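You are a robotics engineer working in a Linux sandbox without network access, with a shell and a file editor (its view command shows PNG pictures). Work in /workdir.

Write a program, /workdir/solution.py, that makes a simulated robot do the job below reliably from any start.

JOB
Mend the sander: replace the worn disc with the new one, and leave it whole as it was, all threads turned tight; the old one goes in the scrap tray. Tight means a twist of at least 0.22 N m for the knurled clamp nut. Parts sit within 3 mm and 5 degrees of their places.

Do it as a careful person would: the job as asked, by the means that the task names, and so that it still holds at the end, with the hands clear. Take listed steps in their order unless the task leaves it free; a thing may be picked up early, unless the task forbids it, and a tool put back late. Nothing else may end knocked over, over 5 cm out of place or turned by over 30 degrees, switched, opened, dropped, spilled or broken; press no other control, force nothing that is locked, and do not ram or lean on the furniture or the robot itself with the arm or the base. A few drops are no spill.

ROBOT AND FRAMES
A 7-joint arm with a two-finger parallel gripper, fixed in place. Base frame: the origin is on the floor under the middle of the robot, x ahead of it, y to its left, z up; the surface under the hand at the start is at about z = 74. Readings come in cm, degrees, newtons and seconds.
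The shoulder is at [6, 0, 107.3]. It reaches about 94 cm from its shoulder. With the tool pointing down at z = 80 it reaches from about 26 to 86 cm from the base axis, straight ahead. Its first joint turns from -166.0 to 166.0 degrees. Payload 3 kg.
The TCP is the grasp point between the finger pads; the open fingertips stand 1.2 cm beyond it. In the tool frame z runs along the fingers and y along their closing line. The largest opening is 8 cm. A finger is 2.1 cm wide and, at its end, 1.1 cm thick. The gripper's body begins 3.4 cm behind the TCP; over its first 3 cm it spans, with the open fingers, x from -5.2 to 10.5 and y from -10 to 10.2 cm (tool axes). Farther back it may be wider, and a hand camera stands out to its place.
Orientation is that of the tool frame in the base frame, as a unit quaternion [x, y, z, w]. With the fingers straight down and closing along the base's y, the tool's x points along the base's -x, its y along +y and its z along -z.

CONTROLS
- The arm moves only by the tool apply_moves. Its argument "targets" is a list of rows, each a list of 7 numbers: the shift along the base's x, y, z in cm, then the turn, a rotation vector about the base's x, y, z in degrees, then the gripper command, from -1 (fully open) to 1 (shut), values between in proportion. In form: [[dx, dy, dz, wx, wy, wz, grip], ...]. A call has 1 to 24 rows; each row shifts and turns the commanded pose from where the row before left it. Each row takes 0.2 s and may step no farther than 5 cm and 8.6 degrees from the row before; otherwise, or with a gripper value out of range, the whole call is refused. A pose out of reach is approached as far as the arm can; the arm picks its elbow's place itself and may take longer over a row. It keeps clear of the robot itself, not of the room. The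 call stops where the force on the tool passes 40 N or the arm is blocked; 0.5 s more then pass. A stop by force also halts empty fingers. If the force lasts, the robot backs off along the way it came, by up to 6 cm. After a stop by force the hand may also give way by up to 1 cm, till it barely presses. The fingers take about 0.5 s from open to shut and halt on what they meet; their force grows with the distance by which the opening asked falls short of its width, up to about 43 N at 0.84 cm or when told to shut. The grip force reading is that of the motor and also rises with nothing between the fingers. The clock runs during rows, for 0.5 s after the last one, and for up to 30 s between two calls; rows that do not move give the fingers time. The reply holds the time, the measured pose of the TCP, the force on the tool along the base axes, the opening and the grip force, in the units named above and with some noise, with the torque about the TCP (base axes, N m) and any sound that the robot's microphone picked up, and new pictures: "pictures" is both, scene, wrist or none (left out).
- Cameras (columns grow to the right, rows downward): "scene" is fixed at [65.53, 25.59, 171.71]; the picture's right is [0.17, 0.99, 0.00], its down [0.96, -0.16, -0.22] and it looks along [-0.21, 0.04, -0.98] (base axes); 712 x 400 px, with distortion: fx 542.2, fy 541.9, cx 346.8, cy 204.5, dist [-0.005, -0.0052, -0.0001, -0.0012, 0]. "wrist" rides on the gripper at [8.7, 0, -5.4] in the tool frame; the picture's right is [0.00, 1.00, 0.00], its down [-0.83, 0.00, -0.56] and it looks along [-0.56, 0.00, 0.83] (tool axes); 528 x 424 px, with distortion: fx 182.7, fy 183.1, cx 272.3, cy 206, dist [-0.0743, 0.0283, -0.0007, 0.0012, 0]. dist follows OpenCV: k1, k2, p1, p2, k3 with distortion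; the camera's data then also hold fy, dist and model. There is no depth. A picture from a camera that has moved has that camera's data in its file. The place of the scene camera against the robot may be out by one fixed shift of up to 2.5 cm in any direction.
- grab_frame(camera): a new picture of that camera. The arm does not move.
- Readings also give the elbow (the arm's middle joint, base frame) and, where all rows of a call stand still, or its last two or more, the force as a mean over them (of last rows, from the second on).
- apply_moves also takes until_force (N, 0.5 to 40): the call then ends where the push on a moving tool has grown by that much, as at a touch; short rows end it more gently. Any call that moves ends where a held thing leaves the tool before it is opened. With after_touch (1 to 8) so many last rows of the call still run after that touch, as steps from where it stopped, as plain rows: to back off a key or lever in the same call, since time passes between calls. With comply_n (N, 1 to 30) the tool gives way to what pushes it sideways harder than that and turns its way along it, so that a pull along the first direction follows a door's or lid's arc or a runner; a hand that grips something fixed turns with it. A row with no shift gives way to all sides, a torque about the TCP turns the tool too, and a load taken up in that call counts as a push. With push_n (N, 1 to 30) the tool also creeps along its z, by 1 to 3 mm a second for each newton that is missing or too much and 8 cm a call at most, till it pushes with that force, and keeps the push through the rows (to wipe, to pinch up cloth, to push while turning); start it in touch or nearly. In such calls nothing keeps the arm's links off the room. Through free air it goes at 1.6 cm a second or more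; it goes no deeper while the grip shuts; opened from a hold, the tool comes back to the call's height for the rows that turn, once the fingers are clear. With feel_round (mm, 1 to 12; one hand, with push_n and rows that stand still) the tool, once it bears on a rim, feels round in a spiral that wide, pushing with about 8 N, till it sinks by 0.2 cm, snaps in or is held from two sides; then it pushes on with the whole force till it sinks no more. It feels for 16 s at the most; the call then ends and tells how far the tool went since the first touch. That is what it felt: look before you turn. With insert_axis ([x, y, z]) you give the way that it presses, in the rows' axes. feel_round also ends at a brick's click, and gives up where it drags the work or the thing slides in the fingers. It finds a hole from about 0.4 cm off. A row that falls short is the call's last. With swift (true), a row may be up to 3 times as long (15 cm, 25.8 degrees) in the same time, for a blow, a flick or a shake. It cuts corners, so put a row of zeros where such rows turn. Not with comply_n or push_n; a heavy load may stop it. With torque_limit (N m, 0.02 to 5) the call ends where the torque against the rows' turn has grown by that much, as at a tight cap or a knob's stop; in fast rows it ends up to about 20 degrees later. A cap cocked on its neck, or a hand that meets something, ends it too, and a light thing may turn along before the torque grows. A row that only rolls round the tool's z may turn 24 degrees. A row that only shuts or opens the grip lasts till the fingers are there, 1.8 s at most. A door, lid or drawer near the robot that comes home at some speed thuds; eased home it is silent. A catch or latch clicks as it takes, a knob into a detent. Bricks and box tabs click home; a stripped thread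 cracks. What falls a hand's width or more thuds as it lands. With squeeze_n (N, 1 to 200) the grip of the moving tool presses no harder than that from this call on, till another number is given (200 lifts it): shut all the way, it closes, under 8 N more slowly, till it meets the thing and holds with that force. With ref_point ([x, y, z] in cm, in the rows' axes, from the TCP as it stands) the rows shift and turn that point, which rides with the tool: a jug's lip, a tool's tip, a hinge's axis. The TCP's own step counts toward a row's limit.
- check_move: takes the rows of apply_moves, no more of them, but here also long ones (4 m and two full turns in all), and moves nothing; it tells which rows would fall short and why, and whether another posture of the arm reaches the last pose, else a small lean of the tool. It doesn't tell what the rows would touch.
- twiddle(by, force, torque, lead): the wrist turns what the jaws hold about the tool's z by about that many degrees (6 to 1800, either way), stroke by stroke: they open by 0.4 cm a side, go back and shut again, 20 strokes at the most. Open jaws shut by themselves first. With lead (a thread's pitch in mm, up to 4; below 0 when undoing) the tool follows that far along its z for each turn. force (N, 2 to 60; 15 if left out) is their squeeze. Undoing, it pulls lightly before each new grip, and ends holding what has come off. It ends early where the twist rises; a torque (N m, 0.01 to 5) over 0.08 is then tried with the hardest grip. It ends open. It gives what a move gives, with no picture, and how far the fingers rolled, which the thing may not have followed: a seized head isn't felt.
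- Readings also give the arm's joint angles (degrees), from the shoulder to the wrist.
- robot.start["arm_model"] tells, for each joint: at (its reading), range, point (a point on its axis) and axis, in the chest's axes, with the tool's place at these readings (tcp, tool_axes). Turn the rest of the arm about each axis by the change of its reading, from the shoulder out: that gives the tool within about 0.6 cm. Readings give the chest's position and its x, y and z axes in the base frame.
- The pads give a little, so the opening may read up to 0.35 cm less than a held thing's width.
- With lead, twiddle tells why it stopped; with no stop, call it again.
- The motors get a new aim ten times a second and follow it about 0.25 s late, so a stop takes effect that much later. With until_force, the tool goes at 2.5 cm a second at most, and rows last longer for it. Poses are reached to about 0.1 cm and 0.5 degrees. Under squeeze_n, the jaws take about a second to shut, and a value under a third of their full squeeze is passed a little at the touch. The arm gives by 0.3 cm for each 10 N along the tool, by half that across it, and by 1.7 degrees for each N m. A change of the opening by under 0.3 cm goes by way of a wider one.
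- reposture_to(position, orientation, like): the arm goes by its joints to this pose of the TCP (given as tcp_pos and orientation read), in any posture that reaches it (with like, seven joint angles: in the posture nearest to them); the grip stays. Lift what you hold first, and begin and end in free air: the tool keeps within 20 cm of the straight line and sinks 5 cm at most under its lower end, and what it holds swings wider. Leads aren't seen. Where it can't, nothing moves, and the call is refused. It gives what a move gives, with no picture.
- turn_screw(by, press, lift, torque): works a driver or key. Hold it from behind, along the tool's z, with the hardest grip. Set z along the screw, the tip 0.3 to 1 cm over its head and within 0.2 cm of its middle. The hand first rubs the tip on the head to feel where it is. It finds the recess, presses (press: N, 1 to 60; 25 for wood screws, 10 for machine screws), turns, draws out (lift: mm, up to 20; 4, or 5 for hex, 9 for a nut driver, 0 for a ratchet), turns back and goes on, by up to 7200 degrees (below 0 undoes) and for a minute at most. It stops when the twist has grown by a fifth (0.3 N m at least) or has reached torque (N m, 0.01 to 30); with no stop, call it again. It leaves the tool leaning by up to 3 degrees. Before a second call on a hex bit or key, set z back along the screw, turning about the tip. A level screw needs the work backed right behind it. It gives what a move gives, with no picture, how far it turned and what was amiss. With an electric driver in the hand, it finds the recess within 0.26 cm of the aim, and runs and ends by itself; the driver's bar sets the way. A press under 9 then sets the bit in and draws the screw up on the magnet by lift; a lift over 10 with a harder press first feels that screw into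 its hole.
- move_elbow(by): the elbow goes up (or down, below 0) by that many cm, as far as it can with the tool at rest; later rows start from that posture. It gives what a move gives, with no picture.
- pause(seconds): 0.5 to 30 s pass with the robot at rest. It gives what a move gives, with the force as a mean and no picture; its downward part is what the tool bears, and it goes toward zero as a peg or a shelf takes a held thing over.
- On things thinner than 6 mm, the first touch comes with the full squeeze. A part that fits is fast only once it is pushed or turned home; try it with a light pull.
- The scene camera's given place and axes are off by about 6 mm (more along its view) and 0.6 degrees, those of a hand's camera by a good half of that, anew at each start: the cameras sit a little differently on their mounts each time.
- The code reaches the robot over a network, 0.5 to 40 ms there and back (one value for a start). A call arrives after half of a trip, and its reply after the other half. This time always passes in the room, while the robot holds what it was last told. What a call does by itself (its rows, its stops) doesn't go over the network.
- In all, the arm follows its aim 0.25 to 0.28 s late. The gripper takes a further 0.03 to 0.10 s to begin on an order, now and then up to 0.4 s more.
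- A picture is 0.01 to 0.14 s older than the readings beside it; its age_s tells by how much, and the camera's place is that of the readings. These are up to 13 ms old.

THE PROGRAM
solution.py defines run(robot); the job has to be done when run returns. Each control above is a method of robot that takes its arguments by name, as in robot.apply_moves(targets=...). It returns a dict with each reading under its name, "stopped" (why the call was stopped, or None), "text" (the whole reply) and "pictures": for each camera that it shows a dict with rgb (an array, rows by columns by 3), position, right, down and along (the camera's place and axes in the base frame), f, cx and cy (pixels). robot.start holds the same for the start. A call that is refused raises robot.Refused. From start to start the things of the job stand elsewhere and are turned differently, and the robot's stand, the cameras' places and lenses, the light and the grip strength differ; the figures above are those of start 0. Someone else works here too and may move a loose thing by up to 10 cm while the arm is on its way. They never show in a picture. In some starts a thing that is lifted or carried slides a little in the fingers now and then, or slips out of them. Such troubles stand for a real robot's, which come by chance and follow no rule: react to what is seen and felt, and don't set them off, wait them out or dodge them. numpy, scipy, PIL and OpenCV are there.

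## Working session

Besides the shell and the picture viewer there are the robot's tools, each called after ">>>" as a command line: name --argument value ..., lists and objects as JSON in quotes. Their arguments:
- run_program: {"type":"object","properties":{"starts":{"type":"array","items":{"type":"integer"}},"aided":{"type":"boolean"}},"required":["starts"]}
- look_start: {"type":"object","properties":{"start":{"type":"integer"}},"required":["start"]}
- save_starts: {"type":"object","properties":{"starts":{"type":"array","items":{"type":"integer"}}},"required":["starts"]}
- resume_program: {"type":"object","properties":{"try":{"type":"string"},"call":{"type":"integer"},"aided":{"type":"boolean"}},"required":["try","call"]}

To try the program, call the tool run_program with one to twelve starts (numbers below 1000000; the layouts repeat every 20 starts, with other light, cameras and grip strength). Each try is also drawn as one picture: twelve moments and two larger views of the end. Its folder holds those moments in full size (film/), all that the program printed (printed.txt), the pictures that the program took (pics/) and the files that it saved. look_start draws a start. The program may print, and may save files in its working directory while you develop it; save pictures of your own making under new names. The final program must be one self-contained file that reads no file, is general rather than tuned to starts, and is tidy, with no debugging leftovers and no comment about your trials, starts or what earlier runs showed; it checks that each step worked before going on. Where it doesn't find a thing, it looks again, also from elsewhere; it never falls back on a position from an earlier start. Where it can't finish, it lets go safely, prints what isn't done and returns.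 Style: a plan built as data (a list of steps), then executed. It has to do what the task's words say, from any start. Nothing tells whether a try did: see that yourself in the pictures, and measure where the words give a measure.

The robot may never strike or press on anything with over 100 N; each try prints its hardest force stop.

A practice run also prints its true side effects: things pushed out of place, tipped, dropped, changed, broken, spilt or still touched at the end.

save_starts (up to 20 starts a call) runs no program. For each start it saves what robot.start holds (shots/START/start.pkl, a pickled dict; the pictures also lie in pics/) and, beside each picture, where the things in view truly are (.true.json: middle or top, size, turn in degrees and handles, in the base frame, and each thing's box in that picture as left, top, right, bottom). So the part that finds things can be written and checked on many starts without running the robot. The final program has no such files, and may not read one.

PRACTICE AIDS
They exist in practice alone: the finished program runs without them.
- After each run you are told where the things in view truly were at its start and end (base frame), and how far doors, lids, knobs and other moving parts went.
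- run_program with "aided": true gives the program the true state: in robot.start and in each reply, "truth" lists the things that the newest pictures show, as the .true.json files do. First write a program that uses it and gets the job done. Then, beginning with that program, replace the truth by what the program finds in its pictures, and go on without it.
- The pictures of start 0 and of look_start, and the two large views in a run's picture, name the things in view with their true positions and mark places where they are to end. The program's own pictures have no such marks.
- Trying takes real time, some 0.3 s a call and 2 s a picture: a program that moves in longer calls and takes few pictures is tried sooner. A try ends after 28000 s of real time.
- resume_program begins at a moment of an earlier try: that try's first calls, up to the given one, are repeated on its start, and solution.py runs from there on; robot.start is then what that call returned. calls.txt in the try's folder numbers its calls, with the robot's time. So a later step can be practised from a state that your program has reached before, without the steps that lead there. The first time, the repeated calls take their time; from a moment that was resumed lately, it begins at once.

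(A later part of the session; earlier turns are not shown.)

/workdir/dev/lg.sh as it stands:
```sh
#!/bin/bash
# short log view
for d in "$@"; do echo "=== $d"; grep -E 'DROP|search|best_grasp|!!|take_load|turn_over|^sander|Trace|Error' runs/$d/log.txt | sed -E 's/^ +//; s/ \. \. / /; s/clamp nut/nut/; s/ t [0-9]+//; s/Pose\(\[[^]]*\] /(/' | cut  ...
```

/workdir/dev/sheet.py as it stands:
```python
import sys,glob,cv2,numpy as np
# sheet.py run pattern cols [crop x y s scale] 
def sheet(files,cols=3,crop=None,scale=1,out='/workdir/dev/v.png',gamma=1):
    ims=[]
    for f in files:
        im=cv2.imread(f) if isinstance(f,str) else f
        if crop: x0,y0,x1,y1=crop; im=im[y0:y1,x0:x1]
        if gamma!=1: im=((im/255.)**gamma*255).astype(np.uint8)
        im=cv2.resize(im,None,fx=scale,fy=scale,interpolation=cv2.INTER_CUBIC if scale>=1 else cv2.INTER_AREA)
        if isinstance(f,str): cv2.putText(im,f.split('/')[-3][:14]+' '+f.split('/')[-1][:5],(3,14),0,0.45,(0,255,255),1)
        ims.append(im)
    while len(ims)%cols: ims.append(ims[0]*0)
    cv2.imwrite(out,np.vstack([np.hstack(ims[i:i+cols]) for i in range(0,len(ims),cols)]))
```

```bash
cd /workdir; cat dev/src/5_job.py
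```

```text
# ---------------------------------------------------------------- the job

Load = namedtuple("Load", "part pose square")  # the pose is in the tool's frame


class Job:
    def __init__(self, robot):
        self.arm = Arm(robot)
        self.survey = self.sander = self.tray = self.bare_bench = self.bench_outline = self.load = None
        self.nut = Nut()
        self.worn = Disc("worn disc", label_colour="brown", rim_colour="brown")
        self.new = Disc("new disc", label_colour="green", rim_colour="dark")

    # ------------------------------------------------------------ what stands where

    def on_axis(self, z):
        return at_height(self.sander.centre, z)

    def sander_shapes(self):
        """The sander's dark parts, each as points of a convex body."""
        foot, heading = self.on_axis(BENCH), self.sander.heading
        return [cylinder(Pose(foot, UP), BODY_RADIUS, np.arange(1.0, 8.1)),
                cylinder(Pose(foot, UP), 2.6, (SEAT - BENCH,), 12),
                cylinder(Pose(foot + 4.5 * UP, direction(heading)), 1.0, np.arange(3.5, 7.6), 6),
                cylinder(Pose(foot + 8.0 * UP, direction(heading - 90)), 0.8, np.arange(3.0, 6.1), 6)]

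    def others(self, part):
        return self.sander_shapes() + [other.surface(other.pose) for other in (self.nut, self.worn, self.new)
                                       if other is not part and other.pose]

    def obstacles(self, part):
        side = 2 * BASE_HALF_WIDTH
        return np.concatenate(self.others(part) + [
            np.linspace(self.on_axis(SEAT), self.on_axis(SPINDLE_TIP), 5), rectangle(self.sander, side, side, BASE_TOP, 12),
            *(rectangle(self.tray, TRAY_WIDTH, TRAY_LENGTH, z, 16) for z in np.arange(TRAY_RIM, BENCH, -1.5))])

    def inland(self, point):
        """How far a point lies inside the edges of the bench."""
        return cv2.pointPolygonTest(self.bench_outline, (float(point[0]), float(point[1])), True)

    def on_spindle(self, pose):
        return apart(pose.foot, self.sander.centre) < 0.5 and tilt(pose.axis) < 12

    def in_tray(self, part):
        points = part.surface(part.pose)
        return outside(points, self.tray, TRAY_WIDTH, TRAY_LENGTH).max() < 0.8 and points[:, 2].max() < TRAY_RIM + 0.5

    # ------------------------------------------------------------ looking

    def rise(self, z=TRAVEL):
        """Draws the hand back along its fingers, gently at first, and then up to a height."""
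        arm = self.arm
        attitude, way = arm.attitude, z - arm.position[2]
        if way < 0.5:
            return
        goal = arm.position + min(way, 8.0) * attitude.backwards()
        if all(arm.feel(min(z - arm.position[2], 3.0) * attitude.backwards(), force=15, step=0.4) for _ in range(4)):
            raise Setback("the hand is caught on something")
        if tilt(attitude.backwards()) > 5:
            arm.move(goal, attitude, step=2.5)
        arm.move(at_height(goal, z), attitude, step=2.5)

    def look_round(self, place):
        """Four pictures of a place from all sides, each at 30 degrees from the vertical."""
        arm = self.arm
        self.rise()
        short = np.tan(np.radians(30)) * (TRAVEL + 5.4 - np.clip(place[2], BENCH + 3, NUT_TOP)) - 8.7
        yaws = arm.outward(place) + np.array([-90, 0, 90, 180])
        views = []
        for yaw in sorted(yaws, reverse=bool(arm.attitude.yaw > yaws.mean())):
            arm.move(arm.within_reach(at_height(place, TRAVEL) - short * direction(yaw)), upright(yaw))
            views.append(arm.view())
        return views

    def overview(self, place):
        self.rise()
        outward = self.arm.outward(place)
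        self.arm.move(self.arm.within_reach(at_height(place, TRAVEL + 11) - 6 * direction(outward)), upright(outward))
        return self.arm.view()

    def locate(self, part):
        """Looks for a part where it was last seen, then all over the bench round the sander."""
        rings = [self.on_axis(BENCH) + radius * direction(self.sander.heading + np.arange(0, 360, 60)) for radius in (18, 38)]
        places = [place for ring in rings for place in sorted(ring, key=lambda point: apart(point, part.last_seen))
                  if self.inland(place) > -3]
        for place in [part.last_seen, self.on_axis(NUT_TOP), *places]:
            for _ in range(2):
                views = self.look_round(place)
                score, pose = part.search(views, self.others(part), place, 18)
                middle = pose.foot + part.middle * pose.axis
                score *= self.inland(middle) > -6
                if score < part.glimpse_score or np.linalg.norm(middle - place) < 6:
                    break
                place = middle
            if score >= part.least_score:
                self.tray = fit_tray(views, self.tray.centre) or self.tray
                return part.place(Pose(self.on_axis(pose.foot[2]), UP) if self.on_spindle(pose) else part.at_rest(pose))
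        raise Impasse(f"the {part.name} is not to be seen")

    def look_again(self, part):
        view = self.arm.view()
        pose = part.confirm(view, self.others(part))
        if pose is None:
            part.pose = None
            raise Setback(f"the {part.name} is not where it was")
        if not self.on_spindle(part.pose):
            part.place(pose)
        return view

    # ------------------------------------------------------------ picking up and laying down

    def best_grasp(self, part):
        """Of the ways to grip a part as it lies, the one with room to spare and the least lean."""
        foot, axis = part.pose
        obstacles = self.obstacles(part)
        obstacles = obstacles[np.linalg.norm(np.cross(obstacles - foot, axis), axis=1) > 1.0]
        leans = [(pitch, roll) for pitch in np.arange(PITCH_RANGE[0], 49, 8) for roll in np.arange(-24, 25, 8)]
        best, best_merit = None, -np.inf
        for attitude in (Attitude(yaw, *lean) for yaw in self.arm.yaws(foot, 10) for lean in leans):
            axes = attitude.rotation().as_matrix()
            backwards = -axes[:, 2]
            grasp = part.grasp(attitude, axes[:, 1], backwards)
            if grasp is None or min(self.arm.slack(grasp.position + way * backwards, backwards) for way in (0, 14)) < 1.5:
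                continue
            body, fingers = clearance(grasp.position, axes, grasp.opening, obstacles)
            merit = (min(body, 2.5) + 3 * min(fingers, 0.25) - grasp.misfit / 8 - np.sqrt(tilt(backwards)) / 2.5
                     - abs(attitude.yaw - self.arm.outward(foot) - np.mean(YAW_RANGE)) / 300)
            if body > 0.2 and fingers > -0.2 and merit > best_merit:
                best, best_merit = grasp, merit
        if best is None:
            part.pose = None
            raise Impasse(f"the {part.name} lies so that the hand cannot grip it")
        return best

    def turn_over(self, disc):
        """Rights a disc that lies on its hub: leaning fingers catch under the rim and tip it over its far edge."""
        arm, obstacles = self.arm, self.obstacles(disc)
        centre, disc.pose = at_height(disc.pose.foot, BENCH), None
        options = []
        for yaw in arm.yaws(centre, 10):
            attitude, ahead = Attitude(yaw, TIPPING_PITCH, 0.0), -direction(yaw)
            path = [centre + way * ahead + height * UP for way, height in TIPPING_PATH]
            hand = min(min(clearance(point, attitude.rotation().as_matrix(), TIPPING_OPENING, obstacles)) for point in path[2:])
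            start = min(clearance(path[0] + UP, attitude.rotation().as_matrix(), TIPPING_OPENING, obstacles))
            reach = min(arm.slack(point, attitude.backwards()) for point in (*path, at_height(path[0], TRAVEL)))
            room = min(apart(obstacles, centre + way * ahead).min() - DISC_RADIUS for way in (7, 11, 15))
            landing = centre + 14 * ahead
            if min(hand, start) > 0.5 and reach > 1.5 and self.inland(landing) > 7:
                options.append((min(room, 3) + min(self.inland(landing), arm.slack(landing) + 12, 20) / 4, attitude, path))
        if not options:
            raise Impasse(f"there is no room to turn the {disc.name} over")
        _, attitude, path = max(options, key=lambda option: option[0])
        self.rise()
        arm.grip = 1 - 2 * TIPPING_OPENING / WIDEST
        arm.move(at_height(path[0], TRAVEL), attitude)
        arm.move(path[0] + 3 * UP, attitude, step=2.5)
        arm.feel(-3.6 * UP, force=3)
        lift = (arm.position[2] + 0.1 - path[0][2]) * UP
        if lift[2] > 0.5:
            raise Setback(f"the fingers met something beside the {disc.name}")
        arm.settle(path[0] + lift, attitude)
        for point in path[1:]:
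            if arm.feel(point + lift - arm.position, force=8, step=0.4):
                break
        disc.last_seen = arm.position - 5 * direction(attitude.yaw)

    def pick_up(self, part):
        """Grips a part, looking twice more on the way to it in case it has been moved."""
        arm = self.arm
        if part.pose is None:
            self.locate(part)
        if part is not self.nut and tilt(part.pose.axis) > 140:
            self.turn_over(part)
            self.locate(part)
        if part is self.nut and self.on_spindle(part.pose):
            return self.unscrew()
        grasp = self.best_grasp(part)
        offset, backwards = grasp.position - part.pose.foot, grasp.attitude.backwards()
        self.rise()
        arm.grip = 1 - 2 * grasp.opening / WIDEST
        above = grasp.position + min(10.0, max(TRAVEL - grasp.position[2], 7.0)) * backwards
        arm.move(at_height(above, max(above[2], TRAVEL)), grasp.attitude)
        views = [self.look_again(part)]
        arm.move(part.pose.foot + offset + 6.0 * backwards, grasp.attitude, step=3.0)
        views.append(self.look_again(part))
        level = tilt(part.pose.axis) == 0
        if level and not self.on_spindle(part.pose):
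            part.place(Pose(fit_circles(views, part.pose.foot, part.circles())[0], UP))
        pose, part.pose = part.pose, None
        goal = pose.foot + offset
        arm.move(goal + 4.0 * backwards, grasp.attitude)
        if not arm.feel(goal + 0.2 * backwards - arm.position, force=4, step=0.4):
            arm.settle(goal, grasp.attitude)
        elif np.linalg.norm(goal - arm.position) < 1.2:
            arm.feel(0.25 * backwards, force=8)
            level = False
        else:
            raise Setback(f"the fingers met something above the {part.name}")
        arm.shut(grasp.width)
        self.take_load(part, pose, square=level and tilt(backwards) < 1)

    def take_load(self, part, pose, square):
        in_tool = self.arm.rotation.inv().apply([pose.foot - self.arm.position, pose.axis])
        self.load, part.pose = Load(part, Pose(*in_tool), square), None

    def carried(self, attitude):
        """For the held part at an attitude: its middle from the TCP, and how far it hangs below the TCP."""
        part, pose = self.load.part, Pose(*attitude.rotation().apply(self.load.pose))
        return pose.foot + part.middle * pose.axis, -part.surface(pose)[:, 2].min()

    def carry_to(self, place, attitude):
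        """Lifts the held part clear of the spindle and brings its middle over a place."""
        hang = max(max(self.carried(way)[1], body_depth(way.rotation().as_matrix())) for way in (attitude, self.arm.attitude))
        z = SPINDLE_TIP + 2.0 + hang
        self.rise(z)
        self.arm.move(at_height(place - self.carried(attitude)[0], z), attitude, step=2.5)

    def lay_down(self, place, yaw, floor, rim):
        """Lowers the held part until it touches the floor or the hand is down at the rim, and lets go."""
        arm, (part, pose, _) = self.arm, self.load
        attitude = righted(pose.axis, yaw)
        middle, hang = self.carried(attitude)
        hand_limit = rim + body_depth(attitude.rotation().as_matrix())
        self.carry_to(place, attitude)
        arm.move(at_height(place - middle, max(max(floor + 3.5, rim + 0.5) + hang, hand_limit + 1)), attitude, step=2.5)
        lowest = max(floor + hang - 0.8, hand_limit)
        touched = arm.feel((lowest - arm.position[2]) * UP, force=3)
        if arm.position[2] > max(floor + hang, hand_limit) + MOST_SLIDE or not (touched or lowest == hand_limit):
            self.bare_bench = [spot for spot in self.bare_bench if apart(spot[0], place) > 9]
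            raise Setback(f"the place for the {part.name} is not free")
        part.place(Pose(at_height(arm.position + middle, floor), UP))
        if attitude != upright(yaw):
            part.pose = None
        self.load = None
        arm.open(part.opening)
        self.rise()

    def map_bare_bench(self, views):
        """Notes, for places round the sander, how far the bench is bare and unbroken about them."""
        places = grid(self.on_axis(BENCH), 40, 0.5)
        slopes = [np.hypot(*np.gradient(np.log(view.sample(view.light, places, np.nan) + 0.05))) for view in views]
        bare = np.sum([slope < 0.03 for slope in slopes], axis=0) > np.sum([slope >= 0.03 for slope in slopes], axis=0)
        room = cv2.distanceTransform(bare.astype(np.uint8), cv2.DIST_L2, 5) * 0.5
        labels = cv2.connectedComponents((room > 1.5).astype(np.uint8))[1]
        room[~np.isin(labels, labels[outside(places, self.sander, 2 * BASE_HALF_WIDTH, 2 * BASE_HALF_WIDTH) < 4])] = 0
        self.bench_outline = cv2.convexHull(places[room > 1.5][:, :2].astype(np.float32))
        self.bare_bench = list(zip(places[::4, ::4].reshape(-1, 3), room[::4, ::4].ravel()))

    def free_spot(self):
        """A bare patch for the held part, in easy reach, far from the edges and with room for the hand: (place, yaw)."""
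        arm, (part, pose, _) = self.arm, self.load
        obstacles = self.obstacles(part)
        leaning = righted(pose.axis, 0) != upright(0)
        best, best_merit = None, -np.inf
        for place, room in self.bare_bench:
            distance = apart(place, self.sander.centre)
            room = min(room, apart(obstacles, place).min()) - part.radius
            if room < 1.0 or distance > 30 or arm.slack(place + 2 * UP) < 3 or apart(place, arm.shoulder) < 32:
                continue
            margin = min(self.inland(place), arm.slack(place + 2 * UP) + 12, 25)
            for yaw in arm.yaws(place, 20):
                attitude = righted(pose.axis, yaw)
                position = place + self.carried(attitude)[1] * UP
                ways = [attitude, Attitude(yaw, PITCH_RANGE[0], 0.0)] if leaning else [attitude]
                body = min(clearance(position + UP, way.rotation().as_matrix(), WIDEST, obstacles)[0] for way in ways)
                merit = min(room, 7) + min(body, 3) + (margin - distance) / 2.5 - abs(yaw - arm.attitude.yaw) / 200
                if body > 1.5 and merit > best_merit and min(arm.slack(position + back * way.backwards(), way.backwards())
                                                             for way in ways for back in (0, 10)) > 2.5:
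                    best, best_merit = (place, yaw), merit
        if best is None:
            raise Setback("there is no free spot on the bench")
        return best

    def yaw_at_tray(self):
        lowest = self.arm.outward(self.tray.centre) - 45
        return lowest + (self.tray.heading + 90 - lowest) % 180

    def put_away(self):
        """Lays the held part down: the worn disc in the tray, any other on the bench."""
        if self.load.part is not self.worn:
            return self.lay_down(*self.free_spot(), floor=BENCH, rim=BENCH)
        self.carry_to(self.tray.centre, righted(self.load.pose.axis, self.yaw_at_tray()))
        tray = fit_tray([self.arm.view()], self.tray.centre)
        if tray and apart(tray.centre, self.tray.centre) > 2:
            self.tray = tray
        self.lay_down(self.tray.centre, self.yaw_at_tray(), floor=TRAY_FLOOR, rim=TRAY_RIM + 1.0)
        self.worn.pose = None

    def grip_squarely(self, part):
        """Ends holding a part upright and in the middle of the fingers, laying it aside first if need be."""
        for _ in range(6):
            self.pick_up(part)
            if self.load.square:
                return
            self.put_away()
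        raise Setback(f"the {part.name} cannot be gripped squarely")

    def make_safe(self):
        """Empties the hand, without dropping anything, and lifts it clear."""
        arm = self.arm
        try:
            if self.load and arm.held_width:
                self.put_away()
        except (Setback, arm.robot.Refused):
            if self.load and arm.held_width:
                arm.feel((BENCH - arm.position[2]) * UP, force=3, step=0.4)
        finally:
            if self.load:
                self.load.part.last_seen = arm.position
            self.load = None
            arm.open(min(WIDEST, max(arm.reading["grip_width"] + 1.5, 3.0)))
            self.rise()

    # ------------------------------------------------------------ the nut on its thread

    def touch_nut(self):
        """The height of the top of the nut on the spindle, felt with shut fingers."""
        arm = self.arm
        attitude = upright(np.clip(arm.attitude.yaw, *arm.yaws(self.sander.centre, 20)[[1, -2]]))
        if arm.held_width:
            arm.open(self.nut.opening)
        self.rise(NUT_TOP + FINGERTIP + 2.0)
        arm.move(self.on_axis(arm.position[2]), attitude)
        arm.grip = 1.0
        arm.move(self.on_axis(NUT_TOP + FINGERTIP + 2.0), attitude, step=1.0)
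        if not arm.feel(-3.5 * UP, force=2, step=0.1):
            self.nut.pose = None
            raise Setback("the nut is not to be felt on the spindle")
        top = arm.position[2] - FINGERTIP
        arm.move(arm.position + 1.5 * UP, attitude)
        return top

    def grip_on_spindle(self, top, turn):
        """Grips the nut, given the height of its top, with the wrist turned that far from the outward direction."""
        arm, goal = self.arm, self.on_axis(top - NUT_HEIGHT + NUT_GRIP_ON_SPINDLE)
        attitude = upright(arm.outward(goal) + turn)
        arm.open(self.nut.opening)
        if arm.position[2] > goal[2] + 0.5:
            arm.move(self.on_axis(arm.position[2]), attitude)
        arm.move(goal, attitude, step=1.0)
        arm.settle(goal, attitude, tolerance=0.08)
        arm.shut(self.nut.grip_width)

    def thread_holds(self):
        """Tries the gripped nut with a light pull."""
        return self.arm.feel(0.6 * UP, force=5)

    def unscrew(self):
        """Undoes the nut half a turn at a time until it comes away in the hand."""
        arm, top = self.arm, self.touch_nut()
        for _ in range(24):
            self.grip_on_spindle(top, -45)
            if arm.screw(180, 20, torque_limit=1.0):
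                raise Setback("the nut does not turn")
            top = min(top + LEAD / 2, SPINDLE_TIP + NUT_HEIGHT)
            if not self.thread_holds():
                return self.take_load(self.nut, Pose(arm.position - NUT_GRIP_ON_SPINDLE * UP, UP), square=True)
        raise Setback("the nut does not come off")

    def start_thread(self):
        """Sets the held nut on the spindle's tip and turns it until the thread has it."""
        arm = self.arm
        attitude = upright(arm.outward(self.sander.centre) + 135)
        self.carry_to(self.sander.centre, attitude)
        for _ in range(3):
            arm.move(self.on_axis(SPINDLE_TIP + self.nut.grip_height + 1.5), attitude)
            arm.settle(self.on_axis(arm.position[2]), attitude)
            if not arm.feel(-2.4 * UP, force=3, step=0.1):
                raise Setback("the nut missed the spindle")
            arm.screw(-180, 12, torque_limit=SNUG)
            if self.thread_holds():
                self.load = None
                return self.nut.place(Pose(self.on_axis(SPINDLE_TIP), UP))
        raise Setback("the thread does not take the nut")

    def run_down(self, top):
        """Turns the nut on half a turn at a time until it resists."""
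        for _ in range(24):
            self.grip_on_spindle(max(top, NUT_TOP), 135)
            if self.arm.screw(-180, 8, torque_limit=SNUG):
                return
            top -= LEAD / 2

    # ------------------------------------------------------------ the steps

    def find_the_sander(self):
        arm = self.arm
        for sweep in (None, 0, 40, 80, 40, 0, -40, -80):
            if sweep is not None:
                arm.move(at_height(arm.shoulder + 45 * direction(float(sweep)), TRAVEL + 19), upright(sweep))
            for camera in ("scene", "wrist"):
                score, place = match_rings(arm.view(camera), SANDER_PATTERN, arm.shoulder + [20, 0, 0], 80)
                if score < 0.3:
                    continue
                view = self.overview(place)
                score, place = match_rings(view, SANDER_PATTERN, place, 10)
                if score >= 0.3:
                    self.sander, self.survey = Fixture(place, 0.0), view
                    return
        raise Impasse("the sander is not to be seen")

    def measure_the_sander(self):
        """Finds the spindle's axis and height, and with them the hand camera's true place."""
        arm = self.arm
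        views = self.look_round(self.on_axis(NUT_TOP))
        matches = [match_rings(view, SANDER_PATTERN, self.sander.centre, 5) for view in views]
        if min(score for score, _ in matches) < 0.2:
            raise Setback("the sander does not show from all sides")
        self.sander = Fixture(np.mean([place for _, place in matches], axis=0), 0.0)
        arm.datum += self.touch_nut() - NUT_TOP
        views.append(self.survey)
        for view in views:
            view.datum = arm.datum
            view.remount(np.zeros(6))
        centre, arm.mount = fit_circles(views, self.sander.centre, SANDER_CIRCLES, calibrate=True)
        self.sander = Fixture(centre, sander_heading(views, centre))
        self.map_bare_bench(views)
        for turn in (45, -45):
            # The fixed nut draws the closing fingers on to its axis.
            self.grip_on_spindle(NUT_TOP, turn)
            closing = direction(arm.attitude.yaw + 90)
            centre = centre + closing * (closing @ (arm.position - centre))
        self.sander = Fixture(centre, self.sander.heading)
        self.nut.place(Pose(self.on_axis(NUT_SEAT), UP))
        self.worn.place(Pose(self.on_axis(SEAT), UP))
        arm.open(self.nut.opening)

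    def find_tray_and_disc(self):
        sides = self.sander.centre + 22 * direction(self.sander.heading + np.array([0, 180, 90, -90]))
        for side in [None, *sides]:
            view = self.survey if side is None else self.overview(side)
            self.tray = self.tray or fit_tray([view], self.sander.centre)
            score, place = match_rings(view, NEW_DISC_PATTERN, self.sander.centre, 45)
            if score > 0.5:
                self.new.place(Pose(at_height(place, BENCH), UP))
            if self.tray and self.new.pose:
                return
        raise Impasse("the new disc is not to be seen" if self.tray else "the scrap tray is not to be seen")

    def take_off_the_nut(self):
        self.pick_up(self.nut)
        self.put_away()

    def scrap_the_worn_disc(self):
        if self.worn.pose is None:
            self.locate(self.worn)
        if not self.in_tray(self.worn):
            self.pick_up(self.worn)
            self.put_away()
            self.locate(self.worn)
        if not self.in_tray(self.worn):
            raise Setback("the worn disc does not lie in the tray")

    def fit_the_new_disc(self):
        arm = self.arm
        self.grip_squarely(self.new)
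        attitude = upright(np.clip(arm.attitude.yaw, *arm.yaws(self.sander.centre, 20)[[1, -2]]))
        self.carry_to(self.sander.centre, attitude)
        arm.settle(self.on_axis(arm.position[2]), attitude)
        seated = SEAT + self.new.grip_height
        arm.feel((seated - 0.6 - arm.position[2]) * UP, force=5, step=0.2)
        if arm.position[2] > seated + 0.3:
            arm.send([np.zeros(6)] * 6, push_n=8, feel_round=3)
        if arm.position[2] > seated + MOST_SLIDE:
            raise Setback("the new disc does not go over the spindle")
        self.load = None
        self.new.place(Pose(self.on_axis(SEAT), UP))
        arm.open()
        self.rise()
        centre, _ = fit_circles([self.look_again(self.new)], self.new.pose.foot, self.new.circles())
        if apart(centre, self.sander.centre) > 0.3:
            self.new.pose = None
            raise Setback("the new disc does not sit on its flange")

    def screw_on_the_nut(self):
        self.grip_squarely(self.nut)
        self.start_thread()
        top = self.touch_nut()
        while top > NUT_TOP + 0.15:
            self.run_down(top)
            before, top = top, self.touch_nut()
            if top > before - LEAD / 2:
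                raise Setback("the nut stopped before it was down on the disc")
        self.nut.place(Pose(self.on_axis(NUT_SEAT), UP))

    def tighten_the_nut(self):
        """Turns in small steps until the nut has twice withstood the twist with the hand at rest."""
        arm = self.arm
        idle, proofs = arm.twist(), 0
        self.grip_on_spindle(NUT_TOP, 160)
        for _ in range(150):
            if arm.screw(-1.5, 1.5):
                break
            proofs += arm.reading["ft_torque"][2] - idle >= TIGHT and arm.twist() - idle >= TIGHT
            if proofs == 2:
                return arm.open(self.nut.opening)
        raise Setback("the nut is not tight yet")

    def withdraw(self):
        score, _ = match_rings(self.overview(self.sander.centre), MENDED_PATTERN, self.sander.centre, 1)
        if score < 0.15:
            raise Setback("the new disc and the nut are not to be seen on the sander")


PLAN = [
    ("find the sander", Job.find_the_sander),
    ("measure the sander", Job.measure_the_sander),
    ("find the scrap tray and the new disc", Job.find_tray_and_disc),
    ("take off the clamp nut and lay it on the bench", Job.take_off_the_nut),
    ("put the worn disc into the scrap tray", Job.scrap_the_worn_disc),
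    ("fit the new disc", Job.fit_the_new_disc),
    ("screw the clamp nut on", Job.screw_on_the_nut),
    ("tighten the clamp nut", Job.tighten_the_nut),
    ("take the hand away and look the sander over", Job.withdraw),
]


def perform(job, title, action):
    """Tries one step until it has worked; tells whether it has."""
    attempts = ATTEMPTS
    while attempts > 0:
        try:
            action(job)
            return True
        except (Setback, job.arm.robot.Refused) as setback:
            print(f"While trying to {title}: {setback}.")
            attempts -= 4 if isinstance(setback, Impasse) else 1
        try:
            job.make_safe()
        except (Setback, job.arm.robot.Refused) as setback:
            print(f"While freeing the hand: {setback}.")
    return False


def run(robot):
    job = Job(robot)
    for index, (title, action) in enumerate(PLAN):
        if not perform(job, title, action):
            print("Not done: " + "; ".join(title for title, _ in PLAN[index:]) + ".")
            return
    print("Done: the new disc is on, the nut is tight and the worn disc is in the scrap tray.")
```

```bash
cd /workdir; dev/lg.sh 027_start42 027_start36 027_start38 027_start45; cat dev/x5.py; cat dev/wrap.py; cat dev/rec.py
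```

```text
=== 027_start42
sander Fixture(centre=array([48.79, 43.12,  0.  ]), heading=np.float64(314.0)) tray Fixture(centre=array([62.38, 28.09, 74.  ]), heading=np.float64(13
take_load nut (tilt 0 az 0) #96 w 3.26 f 30 TRUE [48.6, 43.2, 88.5] tilt 0
best_grasp worn disc #105 -> ([48.79 43.12 86.15],(90.21,0.00,0),7.00,4.40,0.00)
take_load worn disc (tilt 0 az 0) #113 w 4.18 f 30 TRUE [48.8, 43.1, 84.8] tilt 0
carry_to [62.38 28.09 74.  ] (43.69,0.00,0.00) #113 !! it slipped out of the fingers
search [48.85 43.3  92.05] 18 #126 -> (0.91,(tilt 2 az 172)) centre [48.79 43.09 84.94] TRUE [48.8, 43.1, 84.8] tilt 0
search [48.83 43.08 84.11] 18 #134 -> (0.89,(tilt 2 az -93)) centre [48.83 43.02 84.77] TRUE [48.8, 43.1, 84.8] tilt 0
best_grasp worn disc #134 -> ([48.79 43.12 86.12],(90.21,0.00,0),7.00,4.40,0.00)
take_load worn disc (tilt 0 az 0) #142 w 4.21 f 30 TRUE [48.8, 43.2, 84.8] tilt 0
search [62.47 28.12 74.98] 18 #161 -> (0.76,(tilt 3 az 108)) centre [62.49 28.29 75.5 ] TRUE [62.5, 28.1, 75.8] tilt 0
best_grasp new disc #161 -> ([34.2  50.21 76.75],(15.68,0.00,0),7.00,4.40,0.00)
take_load new disc (tilt 0 az 0) #171 w 4.29 f 30 TRUE [34.0, 50.2, 75.4] tilt 0
carry_to [48.79 43.12  0.  ] (15.98,0.00,0.00) #171 !! it slipped out of the fingers
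DROP at [48.85 43.17 92.03] [48.84, 43.02, 96.5]
pick_up new disc #175 !! the new disc lies so that the hand cannot grip it
search [48.84 43.02 96.49] 18 #183 -> (0.86,(tilt 178 az -79)) centre [32.49 62.09 74.88] TRUE [32.6, 61.9, 75.4] tilt 180
search [32.48 62.12 75.7 ] 18 #191 -> (0.86,(tilt 179 az -176)) centre [32.66 61.92 74.92] TRUE [32.6, 61.9, 75.4] tilt 180
turn_over new disc #191
search [41.66 73.3  81.75] 18 #214 -> (0.87,(tilt 176 az 25)) centre [35.32 65.22 74.93] TRUE [35.2, 65.3, 75.4] tilt 180
search [35.27 65.19 75.75] 18 #222 -> (0.86,(tilt 179 az -121)) centre [35.35 65.28 74.91] TRUE [35.2, 65.3, 75.4] tilt 180
best_grasp new disc #222 !! the new disc lies so that the hand cannot grip it
pick_up new disc #223 !! the new disc lies so that the hand cannot grip it
search [35.36 65.29 75.74] 18 #231 -> (0.86,(tilt 179 az -136)) centre [35.32 65.27 74.98] TRUE [35.2, 65.3, 75.4] tilt 180
turn_over new disc #231
search [46.24 74.75 81.65] 18 #252 -> (0.89,(tilt 174 az 5)) centre [37.53 67.25 74.94] TRUE [37.4, 67.2, 75.4] tilt 180
search [37.45 67.24 75.76] 18 #260 -> (0.86,(tilt 179 az -92)) centre [37.51 67.23 74.96] TRUE [37.4, 67.2, 75.4] tilt 180
best_grasp new disc #260 !! the new disc lies so that the hand cannot grip it
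pick_up new disc #261 !! the new disc lies so that the hand cannot grip it
search [37.51 67.25 75.79] 18 #269 -> (0.86,(tilt 179 az -70)) centre [37.51 67.24 74.97] TRUE [37.4, 67.2, 75.4] tilt 180
turn_over new disc #269
search [50.09 74.57 81.67] 18 #294 -> (0.90,(tilt 175 az -32)) centre [40.45 68.61 74.96] TRUE [40.4, 68.6, 75.4] tilt 180
search [40.4  68.65 75.78] 18 #302 -> (0.87,(tilt 177 az -96)) centre [40.53 68.58 74.96] TRUE [40.4, 68.6, 75.4] tilt 180
best_grasp new disc #302 !! the new disc lies so that the hand cannot grip it
=== 027_start36
sander Fixture(centre=array([52.34, 32.52,  0.  ]), heading=np.float64(314.0)) tray Fixture(centre=array([66.06, 17.32, 74.  ]), heading=np.float64(13
take_load nut (tilt 0 az 0) #95 w 3.33 f 42 TRUE [52.3, 32.5, 88.6] tilt 0
best_grasp worn disc #104 -> ([52.34 32.52 86.15],(80.06,0.00,0),7.00,4.40,0.00)
take_load worn disc (tilt 0 az 0) #112 w 4.29 f 42 TRUE [52.4, 32.5, 84.8] tilt 0
search [66.05 17.31 74.98] 18 #131 -> (0.77,(tilt 5 az 35)) centre [66.26 17.43 75.66] TRUE [66.1, 17.3, 75.8] tilt 0
best_grasp new disc #131 -> ([53.84 51.02 76.75],(91.84,0.00,0),7.00,4.40,0.00)
take_load new disc (tilt 0 az 0) #139 w 4.30 f 42 TRUE [53.8, 50.9, 75.4] tilt 0
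carry_to [52.34 32.52  0.  ] (91.94,0.00,0.00) #139 !! it slipped out of the fingers
DROP at [52.4  32.52 91.95] [52.53, 32.59, 96.7]
pick_up new disc #143 !! there is no room to turn the new disc over
search [52.53 32.59 96.69] 18 #151 -> (0.52,(tilt 175 az -50)) centre [61.95 56.7  74.62] TRUE [61.7, 56.3, 75.4] tilt 180
search [61.9  56.75 75.44] 18 #159 -> (0.90,(tilt 177 az -140)) centre [61.73 56.3  75.13] TRUE [61.7, 56.3, 75.4] tilt 180
turn_over new disc #159 !! there is no room to turn the new disc over
pick_up new disc #160 !! there is no room to turn the new disc over
search [61.77 56.33 76.22] 18 #168 -> (0.90,(tilt 178 az -146)) centre [61.73 56.27 75.13] TRUE [61.7, 56.3, 75.4] tilt 180
turn_over new disc #168 !! there is no room to turn the new disc over
pick_up new disc #169 !! the new disc lies so that the hand cannot grip it
search [61.76 56.29 76.22] 18 #177 -> (0.90,(tilt 178 az -133)) centre [61.72 56.24 75.11] TRUE [61.7, 56.3, 75.4] tilt 180
turn_over new disc #177
search [76.1  53.84 81.67] 18 #201 -> (0.90,(tilt 176 az -62)) centre [64.42 55.88 75.22] TRUE [64.4, 55.9, 75.4] tilt 180
search [64.4  55.93 76.04] 18 #209 -> (0.91,(tilt 178 az -122)) centre [64.42 55.93 75.1 ] TRUE [64.4, 55.9, 75.4] tilt 180
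best_grasp new disc #209 !! the new disc lies so that the hand cannot grip it
=== 027_start38
sander Fixture(centre=array([55.85, 43.16,  0.  ]), heading=np.float64(314.0)) tray Fixture(centre=array([69.43, 28.21, 74.  ]), heading=np.float64(13
take_load nut (tilt 0 az 0) #105 w 3.24 f 37 TRUE [56.0, 43.1, 88.5] tilt 0
best_grasp worn disc #113 -> ([55.85 43.16 86.15],(85.88,0.00,0),7.00,4.40,0.00)
take_load worn disc (tilt 0 az 0) #125 w 4.22 f 37 TRUE [55.9, 43.1, 84.8] tilt 0
search [69.4  28.38 74.98] 18 #144 -> (0.79,(tilt 4 az -165)) centre [69.23 28.45 75.58] TRUE [69.4, 28.3, 75.8] tilt 0
best_grasp new disc #144 -> ([48.1  60.26 76.75],(100.06,0.00,0),7.00,4.40,0.00)
take_load new disc (tilt 0 az 0) #152 w 4.16 f 38 TRUE [48.0, 60.1, 75.4] tilt 0
carry_to [55.85 43.16  0.  ] (99.82,0.00,0.00) #152 !! it slipped out of the fingers
DROP at [55.82 43.15 91.97] [56.03, 43.22, 96.45]
pick_up new disc #156 !! there is no room to turn the new disc over
search [56.03 43.22 96.43] 18 #164 -> (0.77,(tilt 177 az -108)) centre [73.27 47.78 74.9 ] TRUE [73.3, 47.7, 75.4] tilt 180
search [73.29 47.82 75.72] 18 #172 -> (0.91,(tilt 176 az -156)) centre [73.21 47.88 75.1 ] TRUE [73.3, 47.7, 75.4] tilt 180
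turn_over new disc #172 !! there is no room to turn the new disc over
pick_up new disc #173 !! there is no room to turn the new disc over
search [73.26 47.9  76.22] 18 #181 -> (0.91,(tilt 177 az -139)) centre [73.22 47.86 75.08] TRUE [73.3, 47.7, 75.4] tilt 180
turn_over new disc #181 !! there is no room to turn the new disc over
pick_up new disc #182 !! there is no room to turn the new disc over
search [73.25 47.89 76.22] 18 #190 -> (0.91,(tilt 177 az -151)) centre [73.21 47.85 75.11] TRUE [73.3, 47.7, 75.4] tilt 180
turn_over new disc #190 !! there is no room to turn the new disc over
=== 027_start45
sander Fixture(centre=array([52.32, 39.6 ,  0.  ]), heading=np.float64(316.0)) tray Fixture(centre=array([65.9 , 24.54, 74.  ]), heading=np.float64(13
take_load nut (tilt 0 az 0) #92 w 3.25 f 40 TRUE [52.4, 39.6, 88.7] tilt 0
best_grasp worn disc #101 -> ([52.32 39.6  86.15],(85.51,0.00,0),7.00,4.40,0.00)
take_load worn disc (tilt 0 az 0) #109 w 4.23 f 40 TRUE [52.3, 39.6, 84.8] tilt 0
search [65.94 24.59 74.98] 18 #128 -> (0.78,(tilt 4 az 91)) centre [66.06 24.71 75.51] TRUE [66.0, 24.6, 75.8] tilt 0
best_grasp new disc #128 -> ([41.26 59.54 76.75],(104.36,0.00,0),7.00,4.40,0.00)
take_load new disc (tilt 0 az 0) #137 w 4.30 f 40 TRUE [41.3, 59.4, 75.4] tilt 0
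carry_to [52.32 39.6   0.  ] (104.13,0.00,0.00) #137 !! it slipped out of the fingers
DROP at [52.36 39.62 91.95] [52.36, 39.66, 96.58]
pick_up new disc #141 !! there is no room to turn the new disc over
search [52.36 39.66 96.57] 18 #149 -> (0.53,(tilt 165 az -86)) centre [54.47 61.92 75.83] TRUE [54.7, 63.6, 75.4] tilt 180
search [54.45 62.13 76.63] 18 #157 -> (0.89,(tilt 174 az -119)) centre [54.77 63.63 75.11] TRUE [54.7, 63.6, 75.4] tilt 180
turn_over new disc #157 !! there is no room to turn the new disc over
pick_up new disc #158 !! there is no room to turn the new disc over
search [54.81 63.7  75.93] 18 #166 -> (0.90,(tilt 175 az -123)) centre [54.75 63.63 75.04] TRUE [54.7, 63.6, 75.4] tilt 180
turn_over new disc #166 !! there is no room to turn the new disc over
pick_up new disc #167 !! there is no room to turn the new disc over
search [54.79 63.69 76.22] 18 #175 -> (0.89,(tilt 175 az -130)) centre [54.75 63.67 75.07] TRUE [54.7, 63.6, 75.4] tilt 180
turn_over new disc #175 !! there is no room to turn the new disc over
_left={'clamp nut':2,'new disc':2}
def HOOK(job,place,att):
    n=job.load.part.name; c=job.sander.centre
    if _left.get(n) and job.load.square and apart(place,c)<1:
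        _S['px'].drop=lambda q: apart(q,c)<0.35 and q[2]>89.5; _left[n]-=1


# ======== dev wrapper ========
import pickle,sys,traceback,time,os,random as _random
np.set_printoptions(precision=2,suppress=True,linewidth=200)
_LOG=[];_SHOTS=[];_T={};_S={'depth':0,'job':None,'searches':[]}
def _log(*a): _LOG.append('  '*_S['depth']+' '.join(str(x) for x in a))
class _Proxy:
    def __init__(s,r): s.r=r; s.start=r.start; s.Refused=r.Refused; s.last=r.start; s.drop=None; s.n=0
    def upd(s,l):
        s.n+=1
        for t in l.get('truth',[]): _T[t['name'][:4]]=t
    def apply_moves(s,targets,**k):
        if s.drop is not None and targets[0][6]==1 and 'until_force' not in k and 'torque_limit' not in k:
            p=np.array(s.last['tcp_pos']); rows=np.array(targets); q=p+np.cumsum(rows[:,:3],axis=0)
            hit=[i for i in range(len(q)) if s.drop(q[i])]
            if hit:
                i=hit[0]; s.drop=None; rows[i:,6]=-.35; rows=rows[:i+2].tolist()+[[0,0,1.5,0,0,0,-.35]]*3+[[0]*6+[1]]*3
                s.r.apply_moves(targets=rows[:24]); l=s.r.apply_moves(targets=[[0]*6+[1]]*3); _log('DROP at',q[i],l['tcp_pos']); s.last=l; s.upd(l); return l
        l=s.r.apply_moves(targets=targets,**k); s.last=l; s.upd(l)
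        if l['stopped'] or 'heard' in l['text']: _log('#%d'%s.n,'t',l['clock'],l['tcp_pos'],'w',l['grip_width'],'F',l['force'],'T',l['ft_torque'][2],(l['stopped'] or '')[:50],[x for x in l['text'].split('\n') if 'heard' in x])
        return l
    def grab_frame(s,camera):
        l=s.r.grab_frame(camera=camera); s.upd(l)
        _SHOTS.append(dict(cam=camera,pic=l['pictures'][camera],tcp=s.last['tcp_pos'],quat=s.last['orientation'],truth=l.get('truth',[]),n=s.n)); return l
    def __getattr__(s,k): return getattr(s.r,k)
def _fmt(x):
    if isinstance(x,Part): return x.name
    if isinstance(x,Pose): return 'Pose(%s tilt %.0f az %.0f)'%(x.foot,tilt(x.axis),bearing(x.axis))
    if isinstance(x,tuple): return '('+','.join(_fmt(y) for y in x)+')'
    if isinstance(x,(View,list)): return '.'
    if isinstance(x,(float,np.floating)): return '%.2f'%x
    return str(x)
def _truth(name):
    t=_T.get({'clamp nut':'knur'}.get(name,name[:4])); return 'TRUE %s tilt %s'%(t['centre'],t['tilt']) if t and 'centre' in t else ''
def _wrap(cls,name):
    f=getattr(cls,name)
    def g(s,*a,**k):
        i=len(_LOG); _log(name,*map(_fmt,a),'#%d t %.0f'%(_S['px'].n,_S['px'].last['clock'])); _S['depth']+=1
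        if name=='search':
            j=_S['job']; _S['searches'].append(dict(part=s.name,shots=list(range(len(_SHOTS)-len(a[0]),len(_SHOTS))),others=a[1],near=a[2],mount=j.arm.mount,datum=j.arm.datum,sander=tuple(j.sander),tray=tuple(j.tray),truth=dict(_T)))
        if name=='carry_to' and 'HOOK' in globals(): HOOK(s,*a)
        try:
            r=f(s,*a,**k)
            if r is not None: _LOG[i]+=' -> '+_fmt(r)
            if name in('search','confirm'):
                q=r[1] if name=='search' else r
                _LOG[i]+=' centre %s '%(q and q.foot+q.axis*s.height/2)+_truth(s.name)
            if name=='take_load': _LOG[i]+=' w %.2f f %.0f '%(s.arm.held_width,s.arm.reading['grasp_force'])+_truth(a[0].name)
            return r
        except Setback as e: _LOG[i]+=' !! %s'%e; raise
        finally: _S['depth']-=1
    setattr(cls,name,g)
for _n in 'turn_over locate best_grasp pick_up take_load carry_to lay_down free_spot make_safe touch_nut unscrew start_thread'.split(): _wrap(Job,_n)
for _n in('search','confirm'): _wrap(Part,_n)
_wrap(Arm,'twist')
_ft=fit_tray
def fit_tray(v,n):
    r=_ft(v,n); _log('fit_tray',len(v),n,'->',r and (r.centre,round(r.heading,1))); return r
_perform=perform
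def perform(job,title,action):
    _S['job']=job; _log('==',title,'#%d'%_S['px'].n); r=_perform(job,title,action)
    if 'tray and' in title: _log('sander',job.sander,'tray',job.tray,'mount',job.arm.mount,'datum',job.arm.datum,_truth('worn'))
    return r
_run=run
def run(robot):
    _S['px']=_Proxy(robot)
    try: _run(_S['px'])
    except Exception as e: _log(traceback.format_exc()); print('CRASH',repr(e))
    finally:
        open('log.txt','w').write('\n'.join(_LOG)+'\n')
        pickle.dump(dict(shots=_SHOTS,searches=_S['searches']),open('rec.pkl','wb'))
import sys,glob,json,time,pickle; sys.path.insert(0,'/workdir/dev')
exec(''.join(open(f).read() for f in sorted(glob.glob('/workdir/dev/src/[1-5]_*.py'))))
from sheet import sheet
np.set_printoptions(precision=2,suppress=True,linewidth=200)
def rec(d): return pickle.load(open('/workdir/runs/%s/rec.pkl'%d,'rb'))
def mk(x,mount=np.zeros(6),datum=0):
    return View(x['pic'],datum,mount,np.array(x['tcp'])+Rotation.from_quat(x['quat']).apply([1.05,0,1.2]))
def crop(v,p,half=4,size=300,pts=None,gamma=.7,text=''):
    uv=v.project(np.array(p,float)); s=half*v.scale(np.array(p,float)); k=size/2/s
    M=np.array([[k,0,size/2-uv[0]*k],[0,k,size/2-uv[1]*k]])
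    im=cv2.warpAffine(v.picture['rgb'][...,::-1].copy(),M,(size,size),flags=cv2.INTER_CUBIC)
    im=((im/255.)**gamma*255).astype(np.uint8)
    if pts is not None:
        for q in (v.project(pts)-uv)*k+size/2: cv2.circle(im,(int(q[0]),int(q[1])),1,(0,255,255),-1)
    cv2.putText(im,text,(3,14),0,.5,(0,255,255),1)
    return im
def tr(truth,k):
    for t in (truth.values() if isinstance(truth,dict) else truth):
        if t['name'][:4]==k and 'centre' in t: return np.array(t['centre'],float),t['tilt']
    return None,None
```

```bash
cd /workdir; ls runs/027_start42 runs/027_start42/film; cat runs/027_start42/printed.txt | head -40; grep -n "turn_over" -A25 runs/027_start42/log.txt | head -120
```

```text
runs/027_start42:
calls.txt
film
film.png
log.txt
pics
printed.txt
rec.pkl
solution.py

runs/027_start42/film:
00_0s.png
01_18s.png
02_44s.png
03_82s.png
04_106s.png
05_137s.png
06_179s.png
07_226s.png
08_289s.png
09_409s.png
10_510s.png
11_608s.png
While trying to put the worn disc into the scrap tray: it slipped out of the fingers.
While trying to fit the new disc: it slipped out of the fingers.
While trying to fit the new disc: the new disc lies so that the hand cannot grip it.
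While trying to fit the new disc: the new disc lies so that the hand cannot grip it.
While trying to fit the new disc: the new disc lies so that the hand cannot grip it.
Not done: fit the new disc; screw the clamp nut on; tighten the clamp nut; take the hand away and look the sander over.
68:  turn_over new disc #191 t 375
69-    #195 t 394.3 [27.74, 55.59, 75.59] w 5.02 F [-0.8, -0.2, -0.6] T -0.03 stopped in row 24: the force on the tool changed b []
70-  locate new disc #203 t 412
71-    search . . [41.66 73.3  81.75] 18 #214 t 428 -> (0.87,Pose([35.23 65.17 76.32] tilt 176 az 25)) centre [35.32 65.22 74.93] TRUE [35.2, 65.3, 75.4] tilt 180
72-    search . . [35.27 65.19 75.75] 18 #222 t 441 -> (0.86,Pose([35.36 65.29 76.31] tilt 179 az -121)) centre [35.35 65.28 74.91] TRUE [35.2, 65.3, 75.4] tilt 180
73-    fit_tray 4 [62.36 28.28 74.  ] -> None
74-  best_grasp new disc #222 t 441 !! the new disc lies so that the hand cannot grip it
75-make_safe #222 t 441
76-pick_up new disc #223 t 446 !! the new disc lies so that the hand cannot grip it
77-  locate new disc #223 t 446
78-    search . . [35.36 65.29 75.74] 18 #231 t 456 -> (0.86,Pose([35.34 65.29 76.38] tilt 179 az -136)) centre [35.32 65.27 74.98] TRUE [35.2, 65.3, 75.4] tilt 180
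79-    fit_tray 4 [62.36 28.28 74.  ] -> None
80:  turn_over new disc #231 t 456
81-    #235 t 475.1 [29.32, 60.07, 75.59] w 5.02 F [-0.3, -0.6, -0.1] T 0.01 stopped in row 24: the force on the tool changed b []
82-  locate new disc #241 t 490
83-    search . . [46.24 74.75 81.65] 18 #252 t 506 -> (0.89,Pose([37.39 67.24 76.33] tilt 174 az 5)) centre [37.53 67.25 74.94] TRUE [37.4, 67.2, 75.4] tilt 180
84-    search . . [37.45 67.24 75.76] 18 #260 t 520 -> (0.86,Pose([37.51 67.27 76.36] tilt 179 az -92)) centre [37.51 67.23 74.96] TRUE [37.4, 67.2, 75.4] tilt 180
85-    fit_tray 4 [62.36 28.28 74.  ] -> None
86-  best_grasp new disc #260 t 520 !! the new disc lies so that the hand cannot grip it
87-make_safe #260 t 520
88-pick_up new disc #261 t 524 !! the new disc lies so that the hand cannot grip it
89-  locate new disc #261 t 524
90-    search . . [37.51 67.25 75.79] 18 #269 t 535 -> (0.86,Pose([37.5  67.27 76.37] tilt 179 az -70)) centre [37.51 67.24 74.97] TRUE [37.4, 67.2, 75.4] tilt 180
91-    fit_tray 4 [62.36 28.28 74.  ] -> None
92:  turn_over new disc #269 t 535
93-    #273 t 553.9 [30.64, 63.21, 75.6] w 5.01 F [0.7, 0.3, 0.3] T -0.03 stopped in row 24: the force on the tool changed b []
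94-  locate new disc #283 t 573
95-    search . . [50.09 74.57 81.67] 18 #294 t 590 -> (0.90,Pose([40.36 68.67 76.36] tilt 175 az -32)) centre [40.45 68.61 74.96] TRUE [40.4, 68.6, 75.4] tilt 180
96-    search . . [40.4  68.65 75.78] 18 #302 t 604 -> (0.87,Pose([40.54 68.65 76.36] tilt 177 az -96)) centre [40.53 68.58 74.96] TRUE [40.4, 68.6, 75.4] tilt 180
97-    fit_tray 4 [62.36 28.28 74.  ] -> None
98-  best_grasp new disc #302 t 604 !! the new disc lies so that the hand cannot grip it
99-make_safe #302 t 604
```

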